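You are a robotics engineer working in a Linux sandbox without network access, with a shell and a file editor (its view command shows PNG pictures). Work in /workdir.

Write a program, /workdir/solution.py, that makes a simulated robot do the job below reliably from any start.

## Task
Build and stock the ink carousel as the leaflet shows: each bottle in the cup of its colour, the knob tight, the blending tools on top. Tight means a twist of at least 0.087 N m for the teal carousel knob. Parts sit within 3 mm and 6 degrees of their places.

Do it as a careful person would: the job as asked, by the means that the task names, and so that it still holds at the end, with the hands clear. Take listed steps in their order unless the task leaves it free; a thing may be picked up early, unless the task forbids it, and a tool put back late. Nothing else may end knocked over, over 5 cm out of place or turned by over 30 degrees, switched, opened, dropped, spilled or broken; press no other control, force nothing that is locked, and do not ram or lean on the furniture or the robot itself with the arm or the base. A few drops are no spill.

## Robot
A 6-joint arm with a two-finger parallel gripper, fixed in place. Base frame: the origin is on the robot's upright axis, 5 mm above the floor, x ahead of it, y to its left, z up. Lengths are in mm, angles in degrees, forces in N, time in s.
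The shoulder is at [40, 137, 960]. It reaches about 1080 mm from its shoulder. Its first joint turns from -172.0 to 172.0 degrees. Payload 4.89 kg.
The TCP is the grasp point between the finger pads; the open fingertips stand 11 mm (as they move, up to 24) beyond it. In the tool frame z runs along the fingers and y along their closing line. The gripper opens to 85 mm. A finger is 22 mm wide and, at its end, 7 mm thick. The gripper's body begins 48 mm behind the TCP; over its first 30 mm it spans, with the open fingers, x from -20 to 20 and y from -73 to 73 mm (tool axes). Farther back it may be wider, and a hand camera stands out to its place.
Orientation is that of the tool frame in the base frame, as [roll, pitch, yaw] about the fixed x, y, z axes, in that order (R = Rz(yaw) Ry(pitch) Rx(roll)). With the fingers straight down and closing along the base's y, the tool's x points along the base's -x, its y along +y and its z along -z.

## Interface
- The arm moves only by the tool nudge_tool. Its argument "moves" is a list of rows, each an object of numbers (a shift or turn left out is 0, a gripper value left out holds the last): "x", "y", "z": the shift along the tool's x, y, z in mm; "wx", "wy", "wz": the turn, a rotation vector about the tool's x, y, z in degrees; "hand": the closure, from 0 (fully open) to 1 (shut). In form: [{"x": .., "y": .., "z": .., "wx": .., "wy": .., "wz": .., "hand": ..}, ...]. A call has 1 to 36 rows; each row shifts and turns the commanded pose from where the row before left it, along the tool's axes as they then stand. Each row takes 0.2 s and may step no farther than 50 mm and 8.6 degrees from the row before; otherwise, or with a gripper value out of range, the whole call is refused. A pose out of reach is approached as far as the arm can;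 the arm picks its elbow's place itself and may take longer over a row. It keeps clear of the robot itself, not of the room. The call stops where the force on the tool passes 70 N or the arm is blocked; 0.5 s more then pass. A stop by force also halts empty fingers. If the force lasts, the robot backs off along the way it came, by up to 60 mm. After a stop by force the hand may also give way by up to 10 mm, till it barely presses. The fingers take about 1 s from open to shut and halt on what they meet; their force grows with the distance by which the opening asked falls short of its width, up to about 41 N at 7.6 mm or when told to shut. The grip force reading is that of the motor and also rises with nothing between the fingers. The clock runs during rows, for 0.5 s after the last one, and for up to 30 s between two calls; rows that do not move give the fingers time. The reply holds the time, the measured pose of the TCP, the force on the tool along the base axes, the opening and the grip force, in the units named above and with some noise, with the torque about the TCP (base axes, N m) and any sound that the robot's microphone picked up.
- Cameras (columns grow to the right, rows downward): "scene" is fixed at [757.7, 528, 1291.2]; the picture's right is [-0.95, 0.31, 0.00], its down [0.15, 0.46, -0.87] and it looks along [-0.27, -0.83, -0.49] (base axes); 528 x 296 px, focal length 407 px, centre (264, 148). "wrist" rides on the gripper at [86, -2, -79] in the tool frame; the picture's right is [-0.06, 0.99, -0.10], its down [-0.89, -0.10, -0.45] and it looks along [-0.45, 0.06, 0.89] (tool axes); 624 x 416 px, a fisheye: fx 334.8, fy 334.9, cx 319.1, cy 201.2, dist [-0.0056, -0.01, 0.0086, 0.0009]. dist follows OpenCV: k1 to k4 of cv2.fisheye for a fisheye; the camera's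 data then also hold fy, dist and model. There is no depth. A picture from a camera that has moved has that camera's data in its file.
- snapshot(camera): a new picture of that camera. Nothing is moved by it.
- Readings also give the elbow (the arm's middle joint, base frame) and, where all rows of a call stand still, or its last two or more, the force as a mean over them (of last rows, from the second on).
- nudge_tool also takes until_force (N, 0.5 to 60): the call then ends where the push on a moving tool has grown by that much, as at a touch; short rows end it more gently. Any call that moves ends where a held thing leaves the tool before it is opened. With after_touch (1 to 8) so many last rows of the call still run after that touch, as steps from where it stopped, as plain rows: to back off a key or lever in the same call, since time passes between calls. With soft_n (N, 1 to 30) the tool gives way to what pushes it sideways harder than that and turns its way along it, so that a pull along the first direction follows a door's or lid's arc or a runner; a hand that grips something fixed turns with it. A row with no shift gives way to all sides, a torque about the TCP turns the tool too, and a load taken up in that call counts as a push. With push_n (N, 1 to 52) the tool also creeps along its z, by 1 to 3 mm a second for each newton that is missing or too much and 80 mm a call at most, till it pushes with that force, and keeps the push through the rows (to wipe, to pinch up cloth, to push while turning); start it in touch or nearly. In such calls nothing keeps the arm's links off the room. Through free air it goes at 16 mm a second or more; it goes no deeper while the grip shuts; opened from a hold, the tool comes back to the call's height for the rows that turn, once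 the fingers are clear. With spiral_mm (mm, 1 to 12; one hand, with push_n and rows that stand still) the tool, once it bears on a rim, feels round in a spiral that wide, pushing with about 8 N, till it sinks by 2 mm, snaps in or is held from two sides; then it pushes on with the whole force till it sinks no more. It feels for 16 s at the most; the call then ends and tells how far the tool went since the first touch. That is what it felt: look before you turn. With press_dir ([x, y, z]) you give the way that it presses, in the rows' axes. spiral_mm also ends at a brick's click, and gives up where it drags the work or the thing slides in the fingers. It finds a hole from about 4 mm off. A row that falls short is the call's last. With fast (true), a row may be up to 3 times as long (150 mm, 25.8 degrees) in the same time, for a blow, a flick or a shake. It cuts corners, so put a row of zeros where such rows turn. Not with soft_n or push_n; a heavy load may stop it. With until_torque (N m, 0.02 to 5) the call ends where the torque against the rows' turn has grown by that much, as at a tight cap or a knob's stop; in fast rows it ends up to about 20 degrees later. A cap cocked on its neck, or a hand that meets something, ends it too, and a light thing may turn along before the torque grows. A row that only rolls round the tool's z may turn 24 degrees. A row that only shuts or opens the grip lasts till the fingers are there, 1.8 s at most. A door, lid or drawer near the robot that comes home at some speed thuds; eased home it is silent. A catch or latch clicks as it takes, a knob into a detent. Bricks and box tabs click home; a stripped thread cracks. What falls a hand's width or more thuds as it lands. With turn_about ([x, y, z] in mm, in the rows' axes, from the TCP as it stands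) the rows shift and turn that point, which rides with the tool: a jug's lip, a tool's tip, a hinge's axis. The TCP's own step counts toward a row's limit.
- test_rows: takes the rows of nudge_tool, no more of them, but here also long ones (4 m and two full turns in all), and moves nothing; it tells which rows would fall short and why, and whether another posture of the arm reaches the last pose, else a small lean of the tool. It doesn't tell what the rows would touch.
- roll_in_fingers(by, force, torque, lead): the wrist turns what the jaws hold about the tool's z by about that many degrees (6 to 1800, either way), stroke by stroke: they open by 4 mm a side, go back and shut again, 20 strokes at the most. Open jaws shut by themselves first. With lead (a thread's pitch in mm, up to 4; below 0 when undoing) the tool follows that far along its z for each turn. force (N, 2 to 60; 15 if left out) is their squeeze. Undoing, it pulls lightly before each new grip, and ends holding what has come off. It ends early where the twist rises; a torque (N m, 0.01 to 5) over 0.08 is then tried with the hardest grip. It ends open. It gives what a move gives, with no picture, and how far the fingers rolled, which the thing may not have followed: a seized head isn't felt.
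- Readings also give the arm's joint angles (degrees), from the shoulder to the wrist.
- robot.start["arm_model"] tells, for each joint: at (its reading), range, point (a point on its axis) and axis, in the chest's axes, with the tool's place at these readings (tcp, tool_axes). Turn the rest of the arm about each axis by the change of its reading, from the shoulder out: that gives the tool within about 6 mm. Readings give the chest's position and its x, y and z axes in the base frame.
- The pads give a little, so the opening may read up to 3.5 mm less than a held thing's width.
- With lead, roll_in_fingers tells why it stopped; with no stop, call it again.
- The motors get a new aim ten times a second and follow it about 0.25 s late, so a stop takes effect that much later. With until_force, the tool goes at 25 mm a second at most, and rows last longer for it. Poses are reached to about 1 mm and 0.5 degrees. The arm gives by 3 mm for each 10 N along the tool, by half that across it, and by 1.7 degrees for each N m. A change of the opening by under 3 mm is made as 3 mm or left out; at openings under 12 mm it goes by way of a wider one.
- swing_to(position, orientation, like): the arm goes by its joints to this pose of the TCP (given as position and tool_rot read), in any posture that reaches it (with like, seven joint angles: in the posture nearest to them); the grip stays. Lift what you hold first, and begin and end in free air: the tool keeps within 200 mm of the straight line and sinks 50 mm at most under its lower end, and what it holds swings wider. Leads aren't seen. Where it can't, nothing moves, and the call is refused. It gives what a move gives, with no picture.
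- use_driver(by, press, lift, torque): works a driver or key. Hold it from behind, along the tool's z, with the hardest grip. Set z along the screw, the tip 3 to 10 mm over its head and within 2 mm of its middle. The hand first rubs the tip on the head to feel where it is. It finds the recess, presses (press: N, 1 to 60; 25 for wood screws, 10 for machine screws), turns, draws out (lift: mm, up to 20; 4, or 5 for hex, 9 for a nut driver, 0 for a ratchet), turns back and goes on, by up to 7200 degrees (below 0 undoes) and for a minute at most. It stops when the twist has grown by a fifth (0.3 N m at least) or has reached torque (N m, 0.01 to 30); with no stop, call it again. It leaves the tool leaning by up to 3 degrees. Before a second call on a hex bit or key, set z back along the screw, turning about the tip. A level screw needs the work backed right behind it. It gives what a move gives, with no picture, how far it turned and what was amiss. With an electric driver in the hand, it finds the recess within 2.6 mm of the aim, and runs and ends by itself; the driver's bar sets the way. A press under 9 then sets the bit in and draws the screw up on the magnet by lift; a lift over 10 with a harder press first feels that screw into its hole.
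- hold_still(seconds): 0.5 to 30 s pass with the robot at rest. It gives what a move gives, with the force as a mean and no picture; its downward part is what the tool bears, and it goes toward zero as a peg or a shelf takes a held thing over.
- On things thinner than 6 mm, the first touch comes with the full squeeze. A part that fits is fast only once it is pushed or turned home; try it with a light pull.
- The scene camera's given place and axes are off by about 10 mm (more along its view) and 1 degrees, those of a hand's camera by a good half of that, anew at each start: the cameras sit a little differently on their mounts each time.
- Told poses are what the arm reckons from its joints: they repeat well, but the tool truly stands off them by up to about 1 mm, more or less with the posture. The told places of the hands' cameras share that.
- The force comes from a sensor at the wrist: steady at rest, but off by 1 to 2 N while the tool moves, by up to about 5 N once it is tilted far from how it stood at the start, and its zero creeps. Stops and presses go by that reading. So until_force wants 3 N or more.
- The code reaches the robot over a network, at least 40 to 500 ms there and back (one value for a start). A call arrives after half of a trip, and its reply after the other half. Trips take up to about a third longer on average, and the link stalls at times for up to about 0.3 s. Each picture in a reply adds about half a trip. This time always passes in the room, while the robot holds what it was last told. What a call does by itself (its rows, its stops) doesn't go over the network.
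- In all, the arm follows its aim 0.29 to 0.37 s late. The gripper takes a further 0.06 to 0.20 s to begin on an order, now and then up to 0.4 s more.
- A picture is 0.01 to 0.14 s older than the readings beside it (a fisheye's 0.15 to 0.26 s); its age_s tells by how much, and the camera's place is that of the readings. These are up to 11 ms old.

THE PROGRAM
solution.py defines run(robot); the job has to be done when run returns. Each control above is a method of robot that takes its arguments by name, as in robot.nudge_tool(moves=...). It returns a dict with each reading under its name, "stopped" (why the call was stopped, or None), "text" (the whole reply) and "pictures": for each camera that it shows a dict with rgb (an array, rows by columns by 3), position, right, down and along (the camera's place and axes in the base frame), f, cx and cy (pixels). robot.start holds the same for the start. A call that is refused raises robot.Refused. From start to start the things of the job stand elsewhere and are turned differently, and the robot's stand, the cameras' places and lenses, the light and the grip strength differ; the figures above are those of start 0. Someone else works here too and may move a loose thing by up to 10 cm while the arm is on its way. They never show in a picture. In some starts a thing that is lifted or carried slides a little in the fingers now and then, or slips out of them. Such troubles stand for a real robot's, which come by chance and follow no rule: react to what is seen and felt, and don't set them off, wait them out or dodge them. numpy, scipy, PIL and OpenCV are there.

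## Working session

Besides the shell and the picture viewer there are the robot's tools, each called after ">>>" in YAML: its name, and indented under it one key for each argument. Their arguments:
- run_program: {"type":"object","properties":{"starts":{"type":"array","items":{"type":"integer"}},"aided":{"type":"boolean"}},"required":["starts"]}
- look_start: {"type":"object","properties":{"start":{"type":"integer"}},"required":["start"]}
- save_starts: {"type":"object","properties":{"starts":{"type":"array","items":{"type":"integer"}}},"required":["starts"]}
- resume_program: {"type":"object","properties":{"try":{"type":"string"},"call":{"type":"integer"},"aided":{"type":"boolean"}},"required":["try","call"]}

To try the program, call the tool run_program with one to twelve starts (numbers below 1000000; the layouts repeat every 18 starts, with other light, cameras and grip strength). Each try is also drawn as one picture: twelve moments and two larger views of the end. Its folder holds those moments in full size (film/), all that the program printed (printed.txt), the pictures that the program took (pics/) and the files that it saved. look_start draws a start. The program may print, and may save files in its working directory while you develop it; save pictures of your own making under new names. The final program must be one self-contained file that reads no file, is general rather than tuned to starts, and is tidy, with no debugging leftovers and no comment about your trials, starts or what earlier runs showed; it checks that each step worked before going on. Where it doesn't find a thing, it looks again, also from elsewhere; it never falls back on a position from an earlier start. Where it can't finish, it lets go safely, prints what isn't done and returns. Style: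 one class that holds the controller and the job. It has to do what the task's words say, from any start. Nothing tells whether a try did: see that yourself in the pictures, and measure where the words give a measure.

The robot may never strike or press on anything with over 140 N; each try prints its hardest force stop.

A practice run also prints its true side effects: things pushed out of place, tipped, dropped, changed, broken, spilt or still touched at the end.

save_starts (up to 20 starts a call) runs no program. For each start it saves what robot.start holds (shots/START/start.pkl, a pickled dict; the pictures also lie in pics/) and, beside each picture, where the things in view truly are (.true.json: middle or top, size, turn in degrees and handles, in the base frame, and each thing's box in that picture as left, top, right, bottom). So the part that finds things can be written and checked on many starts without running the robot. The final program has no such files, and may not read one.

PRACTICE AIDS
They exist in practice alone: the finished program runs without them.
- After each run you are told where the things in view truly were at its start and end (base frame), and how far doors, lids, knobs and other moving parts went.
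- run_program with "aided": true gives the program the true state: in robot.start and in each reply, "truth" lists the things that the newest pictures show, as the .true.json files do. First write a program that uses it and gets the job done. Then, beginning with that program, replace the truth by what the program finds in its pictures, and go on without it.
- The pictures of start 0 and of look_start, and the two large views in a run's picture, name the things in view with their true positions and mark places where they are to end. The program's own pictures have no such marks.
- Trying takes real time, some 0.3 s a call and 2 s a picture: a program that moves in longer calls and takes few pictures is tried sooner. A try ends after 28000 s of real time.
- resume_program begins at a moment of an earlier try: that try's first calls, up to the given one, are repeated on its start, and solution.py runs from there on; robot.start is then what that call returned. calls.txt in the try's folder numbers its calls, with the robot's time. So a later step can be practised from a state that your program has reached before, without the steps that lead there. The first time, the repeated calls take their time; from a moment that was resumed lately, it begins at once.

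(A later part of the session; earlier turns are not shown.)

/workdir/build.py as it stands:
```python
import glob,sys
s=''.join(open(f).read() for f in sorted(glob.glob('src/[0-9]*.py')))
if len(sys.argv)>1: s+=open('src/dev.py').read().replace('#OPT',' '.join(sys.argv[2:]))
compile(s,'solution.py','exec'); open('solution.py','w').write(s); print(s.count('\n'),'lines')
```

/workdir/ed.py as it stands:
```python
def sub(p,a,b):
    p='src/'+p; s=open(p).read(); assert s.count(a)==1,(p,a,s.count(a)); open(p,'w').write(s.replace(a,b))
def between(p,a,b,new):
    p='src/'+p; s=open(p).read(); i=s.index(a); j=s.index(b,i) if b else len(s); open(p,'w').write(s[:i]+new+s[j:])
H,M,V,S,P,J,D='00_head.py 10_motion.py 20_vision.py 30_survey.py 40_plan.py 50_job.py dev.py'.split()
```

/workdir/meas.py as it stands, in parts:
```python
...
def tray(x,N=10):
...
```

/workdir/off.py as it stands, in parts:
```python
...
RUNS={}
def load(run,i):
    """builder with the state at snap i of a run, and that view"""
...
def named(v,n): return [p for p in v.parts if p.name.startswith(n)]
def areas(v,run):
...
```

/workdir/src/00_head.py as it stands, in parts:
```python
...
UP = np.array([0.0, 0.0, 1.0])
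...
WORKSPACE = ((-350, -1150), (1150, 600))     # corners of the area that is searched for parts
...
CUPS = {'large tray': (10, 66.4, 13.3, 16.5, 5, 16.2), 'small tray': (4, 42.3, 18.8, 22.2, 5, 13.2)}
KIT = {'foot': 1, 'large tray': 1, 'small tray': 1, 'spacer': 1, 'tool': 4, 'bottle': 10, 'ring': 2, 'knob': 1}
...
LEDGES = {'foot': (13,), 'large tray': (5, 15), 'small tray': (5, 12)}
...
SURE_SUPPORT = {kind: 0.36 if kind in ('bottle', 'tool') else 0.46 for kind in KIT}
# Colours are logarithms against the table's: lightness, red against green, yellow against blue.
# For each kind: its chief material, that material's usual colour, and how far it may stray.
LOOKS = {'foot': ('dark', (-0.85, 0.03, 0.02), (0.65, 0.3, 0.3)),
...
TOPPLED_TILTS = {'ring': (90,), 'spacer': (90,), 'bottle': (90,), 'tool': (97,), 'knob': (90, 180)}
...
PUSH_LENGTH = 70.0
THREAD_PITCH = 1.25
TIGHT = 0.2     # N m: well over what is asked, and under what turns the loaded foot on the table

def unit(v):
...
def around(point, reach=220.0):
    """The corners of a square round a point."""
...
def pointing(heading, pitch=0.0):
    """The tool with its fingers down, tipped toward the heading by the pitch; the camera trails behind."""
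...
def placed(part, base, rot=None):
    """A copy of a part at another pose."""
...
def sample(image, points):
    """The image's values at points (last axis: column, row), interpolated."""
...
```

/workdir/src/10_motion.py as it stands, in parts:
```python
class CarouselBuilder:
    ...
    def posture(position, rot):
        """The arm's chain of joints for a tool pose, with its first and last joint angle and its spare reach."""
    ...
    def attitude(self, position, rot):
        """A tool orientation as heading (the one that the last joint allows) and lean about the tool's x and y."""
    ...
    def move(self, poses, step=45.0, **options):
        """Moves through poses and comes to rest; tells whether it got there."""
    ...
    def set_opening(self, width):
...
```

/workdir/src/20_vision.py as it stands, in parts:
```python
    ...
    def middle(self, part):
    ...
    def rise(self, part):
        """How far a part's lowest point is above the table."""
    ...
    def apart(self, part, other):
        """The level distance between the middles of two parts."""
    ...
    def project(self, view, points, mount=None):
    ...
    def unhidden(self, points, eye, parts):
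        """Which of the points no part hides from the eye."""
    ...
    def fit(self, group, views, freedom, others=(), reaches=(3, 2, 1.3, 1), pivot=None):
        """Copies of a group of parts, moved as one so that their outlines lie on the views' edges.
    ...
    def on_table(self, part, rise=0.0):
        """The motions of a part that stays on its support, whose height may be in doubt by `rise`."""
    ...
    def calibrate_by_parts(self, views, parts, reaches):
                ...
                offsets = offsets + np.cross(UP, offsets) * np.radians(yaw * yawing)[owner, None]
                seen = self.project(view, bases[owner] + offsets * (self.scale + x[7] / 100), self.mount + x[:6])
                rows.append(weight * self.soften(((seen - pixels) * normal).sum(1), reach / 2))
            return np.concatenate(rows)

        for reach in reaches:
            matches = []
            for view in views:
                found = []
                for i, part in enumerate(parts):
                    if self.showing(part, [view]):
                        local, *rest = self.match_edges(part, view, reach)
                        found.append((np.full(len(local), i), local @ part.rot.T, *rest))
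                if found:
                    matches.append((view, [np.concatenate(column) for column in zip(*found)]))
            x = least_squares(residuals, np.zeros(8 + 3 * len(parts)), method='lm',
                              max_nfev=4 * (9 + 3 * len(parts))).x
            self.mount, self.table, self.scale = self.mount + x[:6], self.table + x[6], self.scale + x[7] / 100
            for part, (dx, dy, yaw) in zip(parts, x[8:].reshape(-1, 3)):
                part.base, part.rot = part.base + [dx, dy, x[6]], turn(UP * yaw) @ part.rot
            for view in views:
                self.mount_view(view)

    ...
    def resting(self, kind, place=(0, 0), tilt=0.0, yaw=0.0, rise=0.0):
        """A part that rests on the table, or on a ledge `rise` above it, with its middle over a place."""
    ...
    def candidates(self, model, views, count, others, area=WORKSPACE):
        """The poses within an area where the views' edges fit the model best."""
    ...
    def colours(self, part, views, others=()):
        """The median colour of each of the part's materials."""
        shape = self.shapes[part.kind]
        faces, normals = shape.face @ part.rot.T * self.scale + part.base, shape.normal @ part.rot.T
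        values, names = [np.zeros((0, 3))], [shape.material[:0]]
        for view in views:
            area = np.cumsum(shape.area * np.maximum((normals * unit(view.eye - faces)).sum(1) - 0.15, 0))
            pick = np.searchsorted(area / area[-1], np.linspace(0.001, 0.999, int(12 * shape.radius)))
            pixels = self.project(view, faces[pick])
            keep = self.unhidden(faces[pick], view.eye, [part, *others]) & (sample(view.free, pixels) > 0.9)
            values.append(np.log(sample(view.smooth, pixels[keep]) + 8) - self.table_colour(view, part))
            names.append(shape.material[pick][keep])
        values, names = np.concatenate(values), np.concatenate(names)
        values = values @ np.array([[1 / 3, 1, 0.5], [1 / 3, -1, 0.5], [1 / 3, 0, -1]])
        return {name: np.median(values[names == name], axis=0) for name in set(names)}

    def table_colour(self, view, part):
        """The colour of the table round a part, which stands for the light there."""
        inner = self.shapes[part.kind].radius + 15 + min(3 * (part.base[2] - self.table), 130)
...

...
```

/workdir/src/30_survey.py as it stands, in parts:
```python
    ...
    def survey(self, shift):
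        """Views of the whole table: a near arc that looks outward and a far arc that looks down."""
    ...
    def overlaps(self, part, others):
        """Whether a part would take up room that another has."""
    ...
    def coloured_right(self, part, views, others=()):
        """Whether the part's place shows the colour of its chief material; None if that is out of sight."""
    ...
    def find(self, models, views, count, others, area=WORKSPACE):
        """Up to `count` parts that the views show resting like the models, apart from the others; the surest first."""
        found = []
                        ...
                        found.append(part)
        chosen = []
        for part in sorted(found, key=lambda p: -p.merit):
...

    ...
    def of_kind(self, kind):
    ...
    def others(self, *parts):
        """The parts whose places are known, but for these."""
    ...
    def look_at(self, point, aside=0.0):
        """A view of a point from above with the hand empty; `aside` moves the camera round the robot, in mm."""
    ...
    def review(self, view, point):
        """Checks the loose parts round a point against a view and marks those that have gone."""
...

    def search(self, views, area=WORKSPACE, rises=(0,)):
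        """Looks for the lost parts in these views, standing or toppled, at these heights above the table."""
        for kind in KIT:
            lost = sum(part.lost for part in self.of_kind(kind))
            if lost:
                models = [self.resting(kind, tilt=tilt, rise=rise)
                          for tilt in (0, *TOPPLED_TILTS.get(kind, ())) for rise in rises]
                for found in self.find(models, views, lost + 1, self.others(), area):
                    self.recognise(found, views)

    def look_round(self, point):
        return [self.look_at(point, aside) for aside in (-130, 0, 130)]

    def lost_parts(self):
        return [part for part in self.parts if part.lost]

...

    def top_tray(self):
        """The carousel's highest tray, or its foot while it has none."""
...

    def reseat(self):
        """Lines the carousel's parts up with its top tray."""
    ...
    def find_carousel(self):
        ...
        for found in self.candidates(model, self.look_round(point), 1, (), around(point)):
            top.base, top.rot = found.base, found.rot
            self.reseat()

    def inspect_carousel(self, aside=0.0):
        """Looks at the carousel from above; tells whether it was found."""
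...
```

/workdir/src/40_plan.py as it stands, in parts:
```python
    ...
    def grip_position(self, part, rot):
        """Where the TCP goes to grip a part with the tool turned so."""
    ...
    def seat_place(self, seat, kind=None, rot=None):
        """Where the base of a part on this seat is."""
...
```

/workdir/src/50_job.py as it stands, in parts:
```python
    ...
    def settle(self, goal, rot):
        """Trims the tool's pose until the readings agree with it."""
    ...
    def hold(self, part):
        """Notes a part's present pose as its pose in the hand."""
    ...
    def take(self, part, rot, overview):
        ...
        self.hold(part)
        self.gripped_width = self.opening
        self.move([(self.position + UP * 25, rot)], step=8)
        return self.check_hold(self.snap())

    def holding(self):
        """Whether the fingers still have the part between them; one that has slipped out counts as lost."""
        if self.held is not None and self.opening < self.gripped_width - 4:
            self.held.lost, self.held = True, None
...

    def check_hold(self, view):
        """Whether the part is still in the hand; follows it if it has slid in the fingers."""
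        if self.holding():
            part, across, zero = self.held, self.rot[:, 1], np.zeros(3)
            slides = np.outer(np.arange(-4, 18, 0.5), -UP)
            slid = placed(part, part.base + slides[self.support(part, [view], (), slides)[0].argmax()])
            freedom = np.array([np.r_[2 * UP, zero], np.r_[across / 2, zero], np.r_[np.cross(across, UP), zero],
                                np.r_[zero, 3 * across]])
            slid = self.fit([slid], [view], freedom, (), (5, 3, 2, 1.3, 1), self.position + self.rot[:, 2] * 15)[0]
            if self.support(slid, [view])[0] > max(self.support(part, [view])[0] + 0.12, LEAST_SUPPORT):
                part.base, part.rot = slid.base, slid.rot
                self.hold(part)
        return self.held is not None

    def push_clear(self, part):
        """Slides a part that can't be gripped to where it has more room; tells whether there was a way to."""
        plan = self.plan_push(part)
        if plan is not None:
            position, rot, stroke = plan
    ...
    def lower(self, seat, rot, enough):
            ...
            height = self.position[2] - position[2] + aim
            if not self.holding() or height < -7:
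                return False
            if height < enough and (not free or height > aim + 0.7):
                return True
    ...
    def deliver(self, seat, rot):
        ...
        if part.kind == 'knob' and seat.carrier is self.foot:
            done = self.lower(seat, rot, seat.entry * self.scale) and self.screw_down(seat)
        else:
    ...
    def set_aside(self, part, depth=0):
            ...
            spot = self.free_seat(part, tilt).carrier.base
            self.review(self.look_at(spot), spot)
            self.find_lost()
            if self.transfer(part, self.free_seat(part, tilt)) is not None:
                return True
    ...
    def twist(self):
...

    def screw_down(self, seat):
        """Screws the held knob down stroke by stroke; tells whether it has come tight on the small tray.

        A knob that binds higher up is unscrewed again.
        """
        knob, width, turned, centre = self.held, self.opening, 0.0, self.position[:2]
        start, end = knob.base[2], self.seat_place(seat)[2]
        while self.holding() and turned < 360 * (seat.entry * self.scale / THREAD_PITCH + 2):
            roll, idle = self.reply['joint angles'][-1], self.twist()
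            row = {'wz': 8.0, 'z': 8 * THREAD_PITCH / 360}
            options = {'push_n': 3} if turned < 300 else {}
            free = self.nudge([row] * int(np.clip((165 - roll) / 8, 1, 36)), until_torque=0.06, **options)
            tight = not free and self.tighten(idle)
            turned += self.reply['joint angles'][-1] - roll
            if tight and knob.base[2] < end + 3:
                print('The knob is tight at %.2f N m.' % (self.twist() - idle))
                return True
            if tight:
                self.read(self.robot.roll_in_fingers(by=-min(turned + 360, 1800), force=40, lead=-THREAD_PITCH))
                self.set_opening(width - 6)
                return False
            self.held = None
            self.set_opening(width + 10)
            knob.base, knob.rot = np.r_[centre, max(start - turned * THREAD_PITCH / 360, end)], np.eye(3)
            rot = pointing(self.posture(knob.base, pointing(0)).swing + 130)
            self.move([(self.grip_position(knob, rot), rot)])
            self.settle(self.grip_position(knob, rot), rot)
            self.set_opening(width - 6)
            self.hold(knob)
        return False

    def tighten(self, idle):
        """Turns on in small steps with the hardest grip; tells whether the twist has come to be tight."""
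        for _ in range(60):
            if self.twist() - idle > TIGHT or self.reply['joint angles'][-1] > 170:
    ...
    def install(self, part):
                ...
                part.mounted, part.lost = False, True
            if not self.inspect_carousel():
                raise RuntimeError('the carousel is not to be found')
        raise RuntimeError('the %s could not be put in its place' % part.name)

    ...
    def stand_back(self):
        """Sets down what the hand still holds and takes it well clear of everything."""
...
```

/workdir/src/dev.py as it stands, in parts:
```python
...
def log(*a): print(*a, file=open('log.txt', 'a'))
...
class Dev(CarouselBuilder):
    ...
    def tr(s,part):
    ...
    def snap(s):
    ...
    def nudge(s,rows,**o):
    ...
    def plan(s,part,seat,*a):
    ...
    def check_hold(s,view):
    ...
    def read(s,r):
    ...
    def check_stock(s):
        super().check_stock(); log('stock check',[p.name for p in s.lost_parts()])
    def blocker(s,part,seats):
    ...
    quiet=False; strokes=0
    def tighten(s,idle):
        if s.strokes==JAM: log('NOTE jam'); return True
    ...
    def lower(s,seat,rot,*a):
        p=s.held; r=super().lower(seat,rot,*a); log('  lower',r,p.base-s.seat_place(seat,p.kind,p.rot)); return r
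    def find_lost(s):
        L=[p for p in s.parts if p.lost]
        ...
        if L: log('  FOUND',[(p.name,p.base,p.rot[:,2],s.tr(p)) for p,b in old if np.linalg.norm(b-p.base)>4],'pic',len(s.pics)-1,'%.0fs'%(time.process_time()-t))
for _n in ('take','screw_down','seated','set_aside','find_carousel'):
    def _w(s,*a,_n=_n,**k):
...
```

```bash
cd /workdir && cat > e3.py <<'E'
from ed import *
sub(H,"THREAD_PITCH = 1.25\n","THREAD_PITCH, THREAD_LENGTH = 1.25, 8.7\n")
sub(H,"# For each kind: its chief","OPPONENTS = np.array([[1 / 3, 1, 0.5], [1 / 3, -1, 0.5], [1 / 3, 0, -1]])\n# For each kind: its chief")
sub(V,"        values, names = np.concatenate(values), np.concatenate(names)\n        values = values @ np.array([[1 / 3, 1, 0.5], [1 / 3, -1, 0.5], [1 / 3, 0, -1]])\n","        values, names = np.concatenate(values) @ OPPONENTS, np.concatenate(names)\n")
sub(V,"    def table_colour(self",'''    def mismatch(self, part, view, shifts, earlier, earlier_view):
        """For each shift of a part, how much its surface in a view differs from that in an earlier one."""
        shape = self.shapes[part.kind]
        faces, old = (shape.face @ pose.rot.T * self.scale + pose.base for pose in (part, earlier))
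        area = shape.area * (shape.normal @ part.rot.T * unit(view.eye - faces)).sum(1)
        keep = (area > 0) & self.unhidden(faces, view.eye, [part])
        pixels, old_pixels = self.project(view, faces[keep] + shifts[:, None]), self.project(earlier_view, old[keep])
        weight = area[keep] * sample(view.free, pixels) * sample(earlier_view.free, old_pixels) + 1e-9
        weight /= weight.sum(1, keepdims=True)
        change = np.log((sample(view.smooth, pixels) + 20) / (sample(earlier_view.smooth, old_pixels) + 20))
        change = (change - (change * weight[..., None]).sum(1, keepdims=True)) @ OPPONENTS * [0.6, 1, 1]
        return np.sqrt((weight * np.minimum((change ** 2).sum(2), 0.25)).sum(1))

    def table_colour(self''')
sub(J,'''        self.gripped_width = self.opening
        self.move([(self.position + UP * 25, rot)], step=8)
        return self.check_hold(self.snap())
''','''        self.gripped = Record(width=self.opening, part=placed(part, part.base), view=self.snap())
        self.move([(self.position + UP * 25, rot)], step=8)
        return self.holding()
''')
sub(J,"self.gripped_width - 4","self.gripped.width - 4")
between(J,"        if self.holding():\n            part, across","    def push_clear",'''        if self.holding():
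            part, across, zero = self.held, self.rot[:, 1], np.zeros(3)
            slides = np.outer(np.arange(0, 18, 0.5), -UP)
            support = self.support(part, [view], (), slides)[0]
            mismatch = self.mismatch(part, view, slides, self.gripped.part, self.gripped.view)
            best = (support - 2.5 * mismatch).argmax()
            if best > 2 and support[best] > support[0] + 0.08 and mismatch[best] < 0.9 * mismatch[0]:
                freedom = np.array([np.r_[UP, zero], np.r_[across / 2, zero], np.r_[np.cross(across, UP) / 2, zero],
                                    np.r_[zero, 2 * across]])
                slid = self.fit([placed(part, part.base + slides[best])], [view], freedom, (), (3, 2, 1.3, 1),
                                self.position + self.rot[:, 2] * 15)[0]
                part.base, part.rot = slid.base, slid.rot
                self.hold(part)
        return self.held is not None

''')
sub(J,"self.lower(seat, rot, seat.entry * self.scale) and","self.lower(seat, rot, np.inf) and")
sub(J,'''            if not self.holding() or height < -7:
                return False
''','''            if not self.holding() or free and height < -7:
                return False
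''')
between(J,"    def screw_down","    def tighten",'''    def screw_down(self, seat):
        """Screws the held knob down from where it meets the thread; tells whether it has come tight on the small tray.

        A knob that binds higher up, or never comes tight, is unscrewed again.
        """
        knob, width, turned, centre = self.held, self.opening, 0.0, self.position[:2]
        whole = 360 * THREAD_LENGTH * self.scale / THREAD_PITCH
        while self.holding() and turned < 1.7 * whole:
            roll, idle = self.reply['joint angles'][-1], self.twist()
            row = {'wz': 8.0, 'z': 8 * THREAD_PITCH / 360}
            options = {'push_n': 3} if turned < 300 else {}
            free = self.nudge([row] * int(np.clip((165 - roll) / 8, 1, 36)), until_torque=0.06, **options)
            tight = not free and self.tighten(idle)
            turned += self.reply['joint angles'][-1] - roll
            if tight and turned > 0.6 * whole:
                print('The knob is tight at %.2f N m.' % (self.twist() - idle))
                return True
            if tight:
                break
            self.held = None
            self.set_opening(width + 10)
            knob.base = np.r_[centre, self.seat_place(seat)[2] + max(whole - turned, 0) * THREAD_PITCH / 360]
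            knob.rot, rot = np.eye(3), pointing(self.posture(knob.base, pointing(0)).swing + 130)
            self.move([(self.grip_position(knob, rot), rot)])
            self.settle(self.grip_position(knob, rot), rot)
            self.set_opening(width - 6)
            self.hold(knob)
        for _ in range(3):
            if not self.holding() or 'come off' in self.reply['text']:
                break
            self.read(self.robot.roll_in_fingers(by=-1200, force=40, lead=-THREAD_PITCH))
        return False

''')
sub(J,'''            if not self.inspect_carousel():
                raise RuntimeError('the carousel is not to be found')
''','''            self.inspect_carousel()
''')
sub(J,"            self.review(self.look_at(spot), spot)\n            self.find_lost()\n","            self.review(self.look_at(spot), spot)\n")
between(S,"        found = []\n        for model","        chosen = []",'''        found = []
        for model in models:
            perched = self.rise(model) > 2
            freedom = np.diag([4.0, 4, 4, 10, 10, 4]) if perched else self.on_table(model)
            reaches = (10, 10, 7, 7, 5, 3, 2, 1.3, 1) if perched and model.kind in CUPS else (2, 1.3, 1)
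            for guess in self.candidates(model, views, count + (2 if model.kind in CUPS else 8), others, area):
                showing = self.showing(guess, views)
                if showing and (perched or not self.overlaps(guess, others)):
                    part = self.fit([guess], showing, freedom, others, reaches)[0]
                    part.merit = self.support(part, showing, others)[0]
                    if part.merit > SURE_SUPPORT[part.kind] and self.coloured_right(part, showing, others):
                        found.append(part)
''')
between(S,"    def search(self","    def look_round",'''    def search(self, views, area=WORKSPACE, rises=(0,)):
        """Looks for the lost parts in these views, standing or toppled, at these heights above the table."""
        for kind in KIT:
            # A tray may lie askew on top of anything.
            for heights in [(0,), (10, 22), (35, 50)] if kind in CUPS else [rises]:
                lost = sum(part.lost for part in self.of_kind(kind))
                models = [self.resting(kind, tilt=tilt, rise=rise)
                          for tilt in (0, *TOPPLED_TILTS.get(kind, ())) for rise in heights if lost]
                for found in self.find(models, views, lost + 1, self.others(), area):
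                    self.recognise(found, views)

''')
between(S,"    def lost_parts","    def top_tray",'''    def find_strays(self):
        """Looks for each lost part round where it was."""
        for part in self.parts:
            if part.lost:
                point = np.r_[self.middle(part)[:2], self.table]
                views = self.look_round(point)
                self.review(views[1], point)
                self.search(views, around(point))

    def find_lost(self, part):
        """Finds a lost part again: round where it was, on top of the trays and the foot, then on the whole table."""
        self.find_strays()
        for shift, reach in ((0, 250), (14, np.inf)):
            for carrier in self.others():
                if part.lost and part.kind not in CUPS and carrier.kind in LEDGES and self.apart(part, carrier) < reach:
                    self.search(self.look_round(carrier.base), around(carrier.base, self.shapes[carrier.kind].radius),
                                self.rise(carrier) + np.multiply(LEDGES[carrier.kind], self.scale))
            if part.lost:
                self.search(self.survey(shift))
        if part.lost:
            raise RuntimeError('the %s is not to be found' % part.name)

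    def inspect(self, part):
        """A view from above that shows a loose part where it now is."""
        for aside in (0, 0, 60, -60, 120):
            if part.lost:
                self.find_lost(part)
            view = self.look_at(self.middle(part), aside)
            self.review(view, part.base)
            if not part.lost:
                self.find_strays()
            if not part.lost:
                return view
        raise RuntimeError('the %s is not to be made out' % part.name)

''')
sub(S,'''            top.base, top.rot = found.base, found.rot
            self.reseat()
''','''            if found.merit > 0.2:
                top.base, top.rot = found.base, found.rot
                self.reseat()
''')
between(D,"    def find_lost(s):","for _n in",'''    def find_lost(s,part):
        L=[p for p in s.parts if p.lost]
        if L: log('  LOST',[(p.name,s.tr(p)) for p in L],'pic',len(s.pics)-1)
        t=time.process_time(); super().find_lost(part); log('  took %.0fs'%(time.process_time()-t))
    def recognise(s,f,v):
        L=[p for p in s.parts if p.lost]; super().recognise(f,v)
        for p in L:
            if not p.lost: log('  FOUND',p.name,p.base,p.rot[:,2],'%.2f'%f.merit,s.tr(p),'pic',len(s.pics)-1)
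''')
sub(D,"[p.name for p in s.lost_parts()]","[p.name for p in s.parts if p.lost]")
E
python e3.py; cat > t20.py <<'E'
from off import *
import re
for k,n in ((0,'large'),(3,'large'),(5,'small'),(17,'large')):
    run='021_start%d'%k; txt=open('runs/%s/log.txt'%run).read()
    m=re.findall(r"LOST.*'%s tray.*pic (\d+)"%n,txt); load(run,0); i=int(m[-1])+1 if m else len(RUNS[run][0])-4
    v=load(run,i)[0]; V=[load(run,i+j)[1] for j in range(3)]; p=named(v,n)[0]; pt=np.r_[v.middle(p)[:2],v.table]; v.review(V[1],pt)
    L=[q for q in v.parts if q.lost]; t=time.time()
    print('foot merit',v.candidates(placed(v.top_tray(),UP*v.top_tray().base[2],np.eye(3)),V,1,(),around(v.foot.base))[0].merit)
    v.search(V,around(pt)); areas(v,run)
    print(k,[(q.name,q.lost,v.middle(q),round(np.degrees(np.arccos(q.rot[2,2])))) for q in L],v.support(p,V,v.others(p)),'%.0fs'%(time.time()-t))
    if not p.lost: r=v.plan(p,p.seat); print(r and [v.attitude(p.base,x) for x in r])
E
python t20.py
```

```text
foot merit 0.1745757758617401
0 [('large tray', False, array([ 440.05, -464.11,  766.34]), 10), ('small tray', False, array([ 365.25, -500.7 ,  747.92]), 0)] (np.float64(0.7741586042007617), np.float64(9956.89756003202)) 16s
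[array([-59.54,  11.05, -35.86]), array([-45.,   0., -37.])]
foot merit 0.45286086201667786
3 [('large tray', False, array([  88.96, -622.83,  773.32]), 7)] (np.float64(0.7308573797878027), np.float64(10540.959376072862)) 19s
[array([-118.72,   -5.5 ,  -32.85]), array([-90.,   0., -37.])]
foot merit 0.5071859955787659
5 [('small tray', False, array([ 400.38, -526.86,  775.58]), 19)] (np.float64(0.8160937753025843), np.float64(5707.6964026445)) 11s
[array([-81.  , -18.43,   5.5 ]), array([-54.,   0.,   0.])]
foot merit 0.09022454172372818
17 [('large tray', True, array([ 559.4 , -812.61,  791.29]), 0)] (np.float64(0.044467102915176256), np.float64(9396.000361592336)) 28s
```

```bash
cd /workdir && python build.py dev
```

```text
1694 lines
```

>>> run_program:
  starts: [100,101,102,103,104,105,106,107,108]

```text
start 100: the program ran to its end; ended at 1682 s after 746 calls; force stops 0; side effects: none; picture: runs/022_start100/film.png
truly, at the start (base frame, mm): carousel foot middle [376.0, -564.0, 824.0], turned -140.0 degrees; large carousel tray middle [182.0, -666.0, 753.0], turned -135.0 degrees; black spacer tube middle [335.0, -926.0, 766.0], turned 129.0 degrees; small carousel tray middle [3.0, -778.0, 749.0], turned -126.0 degrees; brass glide ring middle [704.0, -409.0, 739.0], turned 178.0 degrees; brass glide ring middle [285.0, -478.0, 739.0], turned -138.0 degrees; sealed red ink bottle middle [515.0, -514.0, 772.0], turned -151.0 degrees; sealed orange ink bottle middle [584.0, -366.0, 772.0], turned -35.0 degrees; sealed yellow ink bottle middle [447.0, -661.0, 772.0], turned 99.0 degrees; sealed green ink bottle middle [253.0, -913.0, 772.0], turned 41.0 degrees; sealed teal ink bottle middle [239.0, -514.0, 772.0], turned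 90.0 degrees; sealed blue ink bottle middle [317.0, -402.0, 772.0], turned -31.0 degrees; sealed purple ink bottle middle [135.0, -988.0, 772.0], turned -97.0 degrees; sealed pink ink bottle middle [566.0, -215.0, 772.0], turned 67.0 degrees; sealed brown ink bottle middle [493.0, -552.0, 772.0], turned -136.0 degrees; sealed grey ink bottle middle [283.0, -776.0, 772.0], turned 150.0 degrees
truly, at the end (base frame, mm): carousel foot middle [376.0, -564.0, 824.0], turned -140.0 degrees; large carousel tray middle [376.0, -564.0, 779.0], turned -118.0 degrees; black spacer tube middle [376.0, -564.0, 830.0], turned 140.0 degrees; small carousel tray middle [376.0, -564.0, 886.0], turned -90.0 degrees; sealed red ink bottle middle [316.0, -532.0, 803.0], turned -154.0 degrees; sealed orange ink bottle middle [309.0, -573.0, 803.0], turned -32.0 degrees; sealed yellow ink bottle middle [327.0, -611.0, 803.0], turned 160.0 degrees; sealed green ink bottle middle [365.0, -631.0, 803.0], turned 139.0 degrees; sealed teal ink bottle middle [407.0, -626.0, 803.0], turned 80.0 degrees; sealed blue ink bottle middle [437.0, -595.0, 803.0], turned -30.0 degrees; sealed pink ink bottle middle [426.0, -517.0, 803.0], turned -122.0 degrees; sealed brown ink bottle middle [388.0, -497.0, 803.0], turned -28.0 degrees; sealed grey ink bottle middle [347.0, -502.0, 803.0], turned 136.0 degrees; wooden blending tool middle [406.0, -534.0, 916.0], turned 145.0 degrees; wooden blending tool middle [406.0, -596.0, 916.0], turned 154.0 degrees; wooden blending tool middle [344.0, -596.0, 916.0], turned -24.0 degrees
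The knob is tight at 0.25 N m.
The carousel is built and stocked.

start 101: the program ran to its end; ended at 1411 s after 709 calls; force stops 0; side effects: none; picture: runs/022_start101/film.png
truly, at the start (base frame, mm): carousel foot middle [582.0, -430.0, 827.0], turned -115.0 degrees; large carousel tray middle [338.0, -753.0, 761.0], turned -106.0 degrees; black spacer tube middle [457.0, -432.0, 773.0], turned -50.0 degrees; small carousel tray middle [453.0, -624.0, 757.0], turned -114.0 degrees; brass glide ring middle [675.0, -164.0, 747.0], turned -7.0 degrees; brass glide ring middle [900.0, -272.0, 747.0], turned -79.0 degrees; sealed red ink bottle middle [604.0, -672.0, 778.0], turned -45.0 degrees; sealed orange ink bottle middle [754.0, -439.0, 778.0], turned -156.0 degrees; sealed yellow ink bottle middle [658.0, -612.0, 778.0], turned -148.0 degrees; sealed green ink bottle middle [642.0, -268.0, 778.0], turned 72.0 degrees; sealed teal ink bottle middle [690.0, -112.0, 778.0], turned 67.0 degrees; sealed blue ink bottle middle [535.0, -179.0, 778.0], turned 40.0 degrees; sealed purple ink bottle middle [523.0, -325.0, 778.0], turned -81.0 degrees; sealed pink ink bottle middle [585.0, -849.0, 778.0], turned -41.0 degrees; sealed brown ink bottle middle [808.0, -232.0, 778.0], turned 72.0 degrees; sealed grey ink bottle middle [526.0, -827.0, 778.0], turned 110.0 degrees
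truly, at the end (base frame, mm): carousel foot middle [583.0, -430.0, 827.0], turned -116.0 degrees; large carousel tray middle [583.0, -430.0, 785.0], turned -80.0 degrees; black spacer tube middle [583.0, -430.0, 833.0], turned -41.0 degrees; small carousel tray middle [583.0, -431.0, 885.0], turned -99.0 degrees; sealed red ink bottle middle [520.0, -441.0, 807.0], turned -27.0 degrees; sealed orange ink bottle middle [538.0, -476.0, 807.0], turned -115.0 degrees; sealed yellow ink bottle middle [574.0, -494.0, 807.0], turned 132.0 degrees; sealed green ink bottle middle [613.0, -487.0, 807.0], turned 11.0 degrees; sealed teal ink bottle middle [641.0, -459.0, 807.0], turned 23.0 degrees; sealed blue ink bottle middle [647.0, -420.0, 807.0], turned 32.0 degrees; sealed purple ink bottle middle [628.0, -384.0, 807.0], turned -45.0 degrees; sealed pink ink bottle middle [592.0, -366.0, 807.0], turned -29.0 degrees; sealed brown ink bottle middle [554.0, -373.0, 807.0], turned 111.0 degrees; sealed grey ink bottle middle [526.0, -401.0, 807.0], turned 129.0 degrees; wooden blending tool middle [550.0, -454.0, 913.0], turned -179.0 degrees; wooden blending tool middle [607.0, -464.0, 913.0], turned -40.0 degrees
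The knob is tight at 0.29 N m.
The carousel is built and stocked.

start 102: the program ran to its end; ended at 1381 s after 712 calls; force stops 0; side effects: none; picture: runs/022_start102/film.png
truly, at the start (base frame, mm): carousel foot middle [350.0, -654.0, 811.0], turned 134.0 degrees; large carousel tray middle [-25.0, -755.0, 748.0], turned -145.0 degrees; black spacer tube middle [707.0, -478.0, 760.0], turned -137.0 degrees; small carousel tray middle [175.0, -719.0, 744.0], turned -144.0 degrees; brass glide ring middle [495.0, -561.0, 735.0], turned 172.0 degrees; brass glide ring middle [376.0, -456.0, 735.0], turned 148.0 degrees; sealed red ink bottle middle [400.0, -527.0, 764.0], turned 151.0 degrees; sealed orange ink bottle middle [618.0, -522.0, 764.0], turned 44.0 degrees; sealed yellow ink bottle middle [586.0, -563.0, 764.0], turned -65.0 degrees; sealed green ink bottle middle [142.0, -888.0, 764.0], turned 89.0 degrees; sealed teal ink bottle middle [24.0, -912.0, 764.0], turned 29.0 degrees; sealed blue ink bottle middle [382.0, -786.0, 764.0], turned -34.0 degrees; sealed purple ink bottle middle [213.0, -1009.0, 764.0], turned -43.0 degrees; sealed pink ink bottle middle [698.0, -307.0, 764.0], turned -120.0 degrees; sealed brown ink bottle middle [638.0, -399.0, 764.0], turned 95.0 degrees; sealed grey ink bottle middle [573.0, -684.0, 764.0], turned -41.0 degrees
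truly, at the end (base frame, mm): carousel foot middle [351.0, -658.0, 811.0], turned 129.0 degrees; large carousel tray middle [351.0, -658.0, 771.0], turned -115.0 degrees; black spacer tube middle [351.0, -658.0, 817.0], turned -177.0 degrees; small carousel tray middle [351.0, -657.0, 867.0], turned -138.0 degrees; sealed red ink bottle middle [295.0, -632.0, 793.0], turned 146.0 degrees; sealed orange ink bottle middle [291.0, -670.0, 793.0], turned 60.0 degrees; sealed yellow ink bottle middle [310.0, -703.0, 793.0], turned -20.0 degrees; sealed green ink bottle middle [344.0, -719.0, 793.0], turned 47.0 degrees; sealed teal ink bottle middle [382.0, -711.0, 793.0], turned 177.0 degrees; sealed blue ink bottle middle [408.0, -684.0, 793.0], turned -32.0 degrees; sealed purple ink bottle middle [412.0, -647.0, 793.0], turned -40.0 degrees; sealed pink ink bottle middle [394.0, -613.0, 793.0], turned -162.0 degrees; sealed brown ink bottle middle [359.0, -596.0, 793.0], turned 113.0 degrees; sealed grey ink bottle middle [321.0, -604.0, 793.0], turned -75.0 degrees; wooden blending tool middle [354.0, -618.0, 894.0], turned 103.0 degrees; wooden blending tool middle [391.0, -659.0, 894.0], turned -86.0 degrees
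The knob is tight at 0.21 N m.
The carousel is built and stocked.

start 103: the program ran to its end; ended at 1360 s after 744 calls; force stops 0; side effects: none; picture: runs/022_start103/film.png
truly, at the start (base frame, mm): carousel foot middle [433.0, -639.0, 829.0], turned -138.0 degrees; large carousel tray middle [255.0, -697.0, 763.0], turned -166.0 degrees; black spacer tube middle [186.0, -974.0, 775.0], turned 114.0 degrees; small carousel tray middle [53.0, -828.0, 759.0], turned 147.0 degrees; brass glide ring middle [599.0, -477.0, 749.0], turned -26.0 degrees; brass glide ring middle [644.0, -653.0, 749.0], turned -71.0 degrees; sealed red ink bottle middle [714.0, -604.0, 780.0], turned -5.0 degrees; sealed orange ink bottle middle [298.0, -905.0, 780.0], turned 92.0 degrees; sealed yellow ink bottle middle [329.0, -509.0, 780.0], turned -108.0 degrees; sealed green ink bottle middle [493.0, -541.0, 780.0], turned 47.0 degrees; sealed teal ink bottle middle [85.0, -956.0, 780.0], turned -122.0 degrees; sealed blue ink bottle middle [274.0, -860.0, 780.0], turned -133.0 degrees; sealed purple ink bottle middle [487.0, -461.0, 780.0], turned 138.0 degrees; sealed pink ink bottle middle [787.0, -661.0, 780.0], turned 125.0 degrees; sealed brown ink bottle middle [395.0, -481.0, 780.0], turned -69.0 degrees; sealed grey ink bottle middle [642.0, -575.0, 780.0], turned 106.0 degrees
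truly, at the end (base frame, mm): carousel foot middle [434.0, -639.0, 829.0], turned -139.0 degrees; large carousel tray middle [434.0, -639.0, 787.0], turned -159.0 degrees; black spacer tube middle [434.0, -638.0, 835.0], turned 133.0 degrees; small carousel tray middle [434.0, -639.0, 888.0], turned -40.0 degrees; sealed red ink bottle middle [412.0, -578.0, 810.0], turned -59.0 degrees; sealed orange ink bottle middle [381.0, -603.0, 810.0], turned 92.0 degrees; sealed yellow ink bottle middle [370.0, -642.0, 810.0], turned -90.0 degrees; sealed green ink bottle middle [383.0, -679.0, 810.0], turned 93.0 degrees; sealed teal ink bottle middle [418.0, -701.0, 810.0], turned -19.0 degrees; sealed blue ink bottle middle [458.0, -700.0, 810.0], turned -156.0 degrees; sealed purple ink bottle middle [488.0, -675.0, 810.0], turned 129.0 degrees; sealed pink ink bottle middle [499.0, -635.0, 810.0], turned 92.0 degrees; sealed brown ink bottle middle [485.0, -599.0, 810.0], turned -66.0 degrees; sealed grey ink bottle middle [452.0, -576.0, 810.0], turned 21.0 degrees; wooden blending tool middle [438.0, -680.0, 916.0], turned 138.0 degrees; wooden blending tool middle [431.0, -597.0, 916.0], turned 35.0 degrees
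The knob is tight at 0.23 N m.
The carousel is built and stocked.

start 104: the program ran to its end; ended at 1458 s after 839 calls; force stops 0; side effects: none; picture: runs/022_start104/film.png
truly, at the start (base frame, mm): carousel foot middle [208.0, -508.0, 824.0], turned 91.0 degrees; large carousel tray middle [78.0, -691.0, 758.0], turned -128.0 degrees; black spacer tube middle [34.0, -950.0, 770.0], turned -47.0 degrees; small carousel tray middle [-92.0, -819.0, 754.0], turned -155.0 degrees; brass glide ring middle [686.0, -347.0, 745.0], turned -52.0 degrees; brass glide ring middle [696.0, -593.0, 745.0], turned 79.0 degrees; sealed red ink bottle middle [573.0, -465.0, 775.0], turned -167.0 degrees; sealed orange ink bottle middle [473.0, -369.0, 775.0], turned 164.0 degrees; sealed yellow ink bottle middle [676.0, -670.0, 775.0], turned 28.0 degrees; sealed green ink bottle middle [128.0, -821.0, 775.0], turned -111.0 degrees; sealed teal ink bottle middle [529.0, -407.0, 775.0], turned -116.0 degrees; sealed blue ink bottle middle [341.0, -615.0, 775.0], turned -11.0 degrees; sealed purple ink bottle middle [500.0, -316.0, 775.0], turned 51.0 degrees; sealed pink ink bottle middle [294.0, -798.0, 775.0], turned -128.0 degrees; sealed brown ink bottle middle [433.0, -688.0, 775.0], turned 84.0 degrees; sealed grey ink bottle middle [308.0, -410.0, 775.0], turned -16.0 degrees
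truly, at the end (base frame, mm): carousel foot middle [210.0, -509.0, 824.0], turned 44.0 degrees; large carousel tray middle [210.0, -509.0, 782.0], turned -169.0 degrees; black spacer tube middle [210.0, -509.0, 830.0], turned -85.0 degrees; small carousel tray middle [210.0, -508.0, 882.0], turned -177.0 degrees; sealed red ink bottle middle [197.0, -447.0, 805.0], turned 119.0 degrees; sealed orange ink bottle middle [162.0, -466.0, 805.0], turned 125.0 degrees; sealed yellow ink bottle middle [146.0, -502.0, 805.0], turned 1.0 degrees; sealed green ink bottle middle [153.0, -541.0, 805.0], turned 161.0 degrees; sealed teal ink bottle middle [183.0, -568.0, 805.0], turned 147.0 degrees; sealed blue ink bottle middle [222.0, -572.0, 805.0], turned -60.0 degrees; sealed purple ink bottle middle [257.0, -553.0, 805.0], turned 9.0 degrees; sealed brown ink bottle middle [266.0, -478.0, 805.0], turned 78.0 degrees; sealed grey ink bottle middle [237.0, -451.0, 805.0], turned -98.0 degrees; wooden blending tool middle [180.0, -481.0, 910.0], turned -99.0 degrees; wooden blending tool middle [237.0, -478.0, 910.0], turned 113.0 degrees; wooden blending tool middle [183.0, -539.0, 910.0], turned -44.0 degrees
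The knob is tight at 0.32 N m.
The carousel is built and stocked.

start 105: the program ran to its end; ended at 1322 s after 701 calls; force stops 0; side effects: none; picture: runs/022_start105/film.png
truly, at the start (base frame, mm): carousel foot middle [442.0, -547.0, 831.0], turned -71.0 degrees; large carousel tray middle [110.0, -772.0, 760.0], turned -129.0 degrees; black spacer tube middle [455.0, -408.0, 773.0], turned 93.0 degrees; small carousel tray middle [275.0, -722.0, 756.0], turned -153.0 degrees; brass glide ring middle [836.0, -281.0, 746.0], turned -42.0 degrees; brass glide ring middle [628.0, -394.0, 746.0], turned -102.0 degrees; sealed red ink bottle middle [626.0, -664.0, 779.0], turned 111.0 degrees; sealed orange ink bottle middle [562.0, -618.0, 779.0], turned 139.0 degrees; sealed yellow ink bottle middle [716.0, -577.0, 779.0], turned -78.0 degrees; sealed green ink bottle middle [758.0, -511.0, 779.0], turned -19.0 degrees; sealed teal ink bottle middle [731.0, -354.0, 779.0], turned 112.0 degrees; sealed blue ink bottle middle [289.0, -894.0, 779.0], turned 15.0 degrees; sealed purple ink bottle middle [596.0, -488.0, 779.0], turned -154.0 degrees; sealed pink ink bottle middle [536.0, -724.0, 779.0], turned 99.0 degrees; sealed brown ink bottle middle [507.0, -636.0, 779.0], turned -29.0 degrees; sealed grey ink bottle middle [652.0, -588.0, 779.0], turned -162.0 degrees
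truly, at the end (base frame, mm): carousel foot middle [443.0, -548.0, 831.0], turned -71.0 degrees; large carousel tray middle [444.0, -548.0, 786.0], turned -93.0 degrees; black spacer tube middle [443.0, -548.0, 837.0], turned 90.0 degrees; small carousel tray middle [444.0, -548.0, 893.0], turned -135.0 degrees; sealed red ink bottle middle [376.0, -545.0, 810.0], turned 109.0 degrees; sealed orange ink bottle middle [386.0, -585.0, 810.0], turned 178.0 degrees; sealed yellow ink bottle middle [419.0, -611.0, 810.0], turned -162.0 degrees; sealed green ink bottle middle [462.0, -614.0, 810.0], turned -78.0 degrees; sealed teal ink bottle middle [497.0, -591.0, 810.0], turned 82.0 degrees; sealed blue ink bottle middle [512.0, -551.0, 810.0], turned -14.0 degrees; sealed purple ink bottle middle [501.0, -510.0, 810.0], turned -123.0 degrees; sealed pink ink bottle middle [469.0, -484.0, 810.0], turned 96.0 degrees; sealed brown ink bottle middle [426.0, -481.0, 810.0], turned -13.0 degrees; sealed grey ink bottle middle [391.0, -505.0, 810.0], turned 179.0 degrees; wooden blending tool middle [444.0, -504.0, 923.0], turned 38.0 degrees; wooden blending tool middle [401.0, -548.0, 923.0], turned -146.0 degrees
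The knob is tight at 0.40 N m.
The carousel is built and stocked.

start 106: the program ran to its end; ended at 1401 s after 706 calls; force stops 0; side effects: none; picture: runs/022_start106/film.png
truly, at the start (base frame, mm): carousel foot middle [648.0, -203.0, 822.0], turned 71.0 degrees; large carousel tray middle [550.0, -423.0, 749.0], turned -69.0 degrees; black spacer tube middle [500.0, -259.0, 763.0], turned -19.0 degrees; small carousel tray middle [505.0, -633.0, 745.0], turned -174.0 degrees; brass glide ring middle [775.0, 2.0, 735.0], turned 111.0 degrees; brass glide ring middle [637.0, 122.0, 735.0], turned -34.0 degrees; sealed red ink bottle middle [577.0, 47.0, 769.0], turned 67.0 degrees; sealed orange ink bottle middle [528.0, 1.0, 769.0], turned 64.0 degrees; sealed yellow ink bottle middle [627.0, -33.0, 769.0], turned -61.0 degrees; sealed green ink bottle middle [710.0, -412.0, 769.0], turned 120.0 degrees; sealed teal ink bottle middle [709.0, 230.0, 769.0], turned -89.0 degrees; sealed blue ink bottle middle [656.0, -603.0, 769.0], turned -19.0 degrees; sealed purple ink bottle middle [741.0, -608.0, 769.0], turned 39.0 degrees; sealed pink ink bottle middle [698.0, 158.0, 769.0], turned -117.0 degrees; sealed brown ink bottle middle [798.0, -240.0, 769.0], turned 140.0 degrees; sealed grey ink bottle middle [678.0, -532.0, 769.0], turned -61.0 degrees
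truly, at the end (base frame, mm): carousel foot middle [648.0, -204.0, 822.0], turned 71.0 degrees; large carousel tray middle [648.0, -204.0, 776.0], turned -50.0 degrees; black spacer tube middle [648.0, -204.0, 829.0], turned -1.0 degrees; small carousel tray middle [648.0, -204.0, 886.0], turned -132.0 degrees; sealed red ink bottle middle [593.0, -249.0, 801.0], turned 61.0 degrees; sealed orange ink bottle middle [630.0, -272.0, 801.0], turned 103.0 degrees; sealed yellow ink bottle middle [675.0, -269.0, 801.0], turned -140.0 degrees; sealed green ink bottle middle [707.0, -242.0, 801.0], turned 104.0 degrees; sealed teal ink bottle middle [719.0, -199.0, 801.0], turned -122.0 degrees; sealed blue ink bottle middle [703.0, -158.0, 801.0], turned 23.0 degrees; sealed purple ink bottle middle [666.0, -135.0, 801.0], turned 68.0 degrees; sealed pink ink bottle middle [622.0, -138.0, 801.0], turned -140.0 degrees; sealed brown ink bottle middle [588.0, -165.0, 801.0], turned 152.0 degrees; sealed grey ink bottle middle [577.0, -207.0, 801.0], turned -40.0 degrees; wooden blending tool middle [693.0, -202.0, 917.0], turned 81.0 degrees; wooden blending tool middle [646.0, -160.0, 917.0], turned -127.0 degrees
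The knob is tight at 0.24 N m.
The carousel is built and stocked.

start 107: the program ran to its end; ended at 1403 s after 693 calls; force stops 0; side effects: none; picture: runs/022_start107/film.png
truly, at the start (base frame, mm): carousel foot middle [387.0, -557.0, 836.0], turned -33.0 degrees; large carousel tray middle [170.0, -689.0, 766.0], turned -115.0 degrees; black spacer tube middle [278.0, -891.0, 779.0], turned 26.0 degrees; small carousel tray middle [-9.0, -789.0, 762.0], turned 130.0 degrees; brass glide ring middle [618.0, -487.0, 752.0], turned 154.0 degrees; brass glide ring middle [600.0, -225.0, 752.0], turned 92.0 degrees; sealed red ink bottle middle [97.0, -873.0, 784.0], turned -29.0 degrees; sealed orange ink bottle middle [368.0, -789.0, 784.0], turned 74.0 degrees; sealed yellow ink bottle middle [751.0, -546.0, 784.0], turned -99.0 degrees; sealed green ink bottle middle [589.0, -442.0, 784.0], turned 21.0 degrees; sealed teal ink bottle middle [528.0, -645.0, 784.0], turned -84.0 degrees; sealed blue ink bottle middle [368.0, -413.0, 784.0], turned 40.0 degrees; sealed purple ink bottle middle [61.0, -966.0, 784.0], turned 139.0 degrees; sealed pink ink bottle middle [448.0, -672.0, 784.0], turned -87.0 degrees; sealed brown ink bottle middle [476.0, -437.0, 784.0], turned -74.0 degrees; sealed grey ink bottle middle [580.0, -606.0, 784.0], turned 52.0 degrees
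truly, at the end (base frame, mm): carousel foot middle [387.0, -558.0, 836.0], turned -33.0 degrees; large carousel tray middle [387.0, -557.0, 791.0], turned -87.0 degrees; black spacer tube middle [387.0, -558.0, 842.0], turned 37.0 degrees; small carousel tray middle [387.0, -558.0, 897.0], turned 166.0 degrees; sealed red ink bottle middle [320.0, -560.0, 815.0], turned 19.0 degrees; sealed orange ink bottle middle [335.0, -599.0, 815.0], turned 141.0 degrees; sealed green ink bottle middle [411.0, -621.0, 815.0], turned -21.0 degrees; sealed teal ink bottle middle [444.0, -594.0, 815.0], turned -86.0 degrees; sealed blue ink bottle middle [455.0, -553.0, 815.0], turned 63.0 degrees; sealed purple ink bottle middle [441.0, -515.0, 815.0], turned 157.0 degrees; sealed pink ink bottle middle [406.0, -492.0, 815.0], turned -84.0 degrees; sealed brown ink bottle middle [364.0, -493.0, 815.0], turned -154.0 degrees; sealed grey ink bottle middle [331.0, -520.0, 815.0], turned 36.0 degrees; wooden blending tool middle [411.0, -595.0, 927.0], turned 81.0 degrees; wooden blending tool middle [351.0, -580.0, 927.0], turned -45.0 degrees; wooden blending tool middle [424.0, -536.0, 927.0], turned -66.0 degrees
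The knob is tight at 0.26 N m.
The carousel is built and stocked.

start 108: the program ran to its end; ended at 1346 s after 688 calls; force stops 0; side effects: none; picture: runs/022_start108/film.png
truly, at the start (base frame, mm): carousel foot middle [524.0, -291.0, 816.0], turned 66.0 degrees; large carousel tray middle [286.0, -641.0, 752.0], turned -137.0 degrees; black spacer tube middle [636.0, -99.0, 764.0], turned -161.0 degrees; small carousel tray middle [365.0, -500.0, 748.0], turned -110.0 degrees; brass glide ring middle [635.0, -206.0, 739.0], turned -93.0 degrees; brass glide ring middle [396.0, -308.0, 739.0], turned -24.0 degrees; sealed red ink bottle middle [701.0, -134.0, 769.0], turned 41.0 degrees; sealed orange ink bottle middle [666.0, -47.0, 769.0], turned 0.0 degrees; sealed yellow ink bottle middle [469.0, -184.0, 769.0], turned 106.0 degrees; sealed green ink bottle middle [430.0, -826.0, 769.0], turned -140.0 degrees; sealed teal ink bottle middle [852.0, -212.0, 769.0], turned 62.0 degrees; sealed blue ink bottle middle [663.0, -294.0, 769.0], turned 109.0 degrees; sealed purple ink bottle middle [553.0, -52.0, 769.0], turned -92.0 degrees; sealed pink ink bottle middle [484.0, -92.0, 769.0], turned 34.0 degrees; sealed brown ink bottle middle [432.0, -666.0, 769.0], turned 32.0 degrees; sealed grey ink bottle middle [615.0, 28.0, 769.0], turned 164.0 degrees
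truly, at the end (base frame, mm): carousel foot middle [524.0, -293.0, 816.0], turned 67.0 degrees; large carousel tray middle [524.0, -293.0, 775.0], turned -95.0 degrees; black spacer tube middle [524.0, -293.0, 822.0], turned -178.0 degrees; small carousel tray middle [524.0, -293.0, 873.0], turned -82.0 degrees; sealed red ink bottle middle [462.0, -287.0, 797.0], turned 20.0 degrees; sealed orange ink bottle middle [471.0, -325.0, 797.0], turned -6.0 degrees; sealed green ink bottle middle [539.0, -354.0, 797.0], turned -38.0 degrees; sealed teal ink bottle middle [572.0, -333.0, 797.0], turned 11.0 degrees; sealed blue ink bottle middle [587.0, -297.0, 797.0], turned 104.0 degrees; sealed purple ink bottle middle [578.0, -260.0, 797.0], turned -97.0 degrees; sealed pink ink bottle middle [549.0, -235.0, 797.0], turned 2.0 degrees; sealed brown ink bottle middle [510.0, -232.0, 797.0], turned 99.0 degrees; sealed grey ink bottle middle [477.0, -251.0, 797.0], turned 96.0 degrees; wooden blending tool middle [493.0, -269.0, 900.0], turned 75.0 degrees; wooden blending tool middle [557.0, -317.0, 900.0], turned 114.0 degrees; wooden blending tool middle [500.0, -324.0, 900.0], turned 25.0 degrees
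The knob is tight at 0.27 N m.
The carousel is built and stocked.
```

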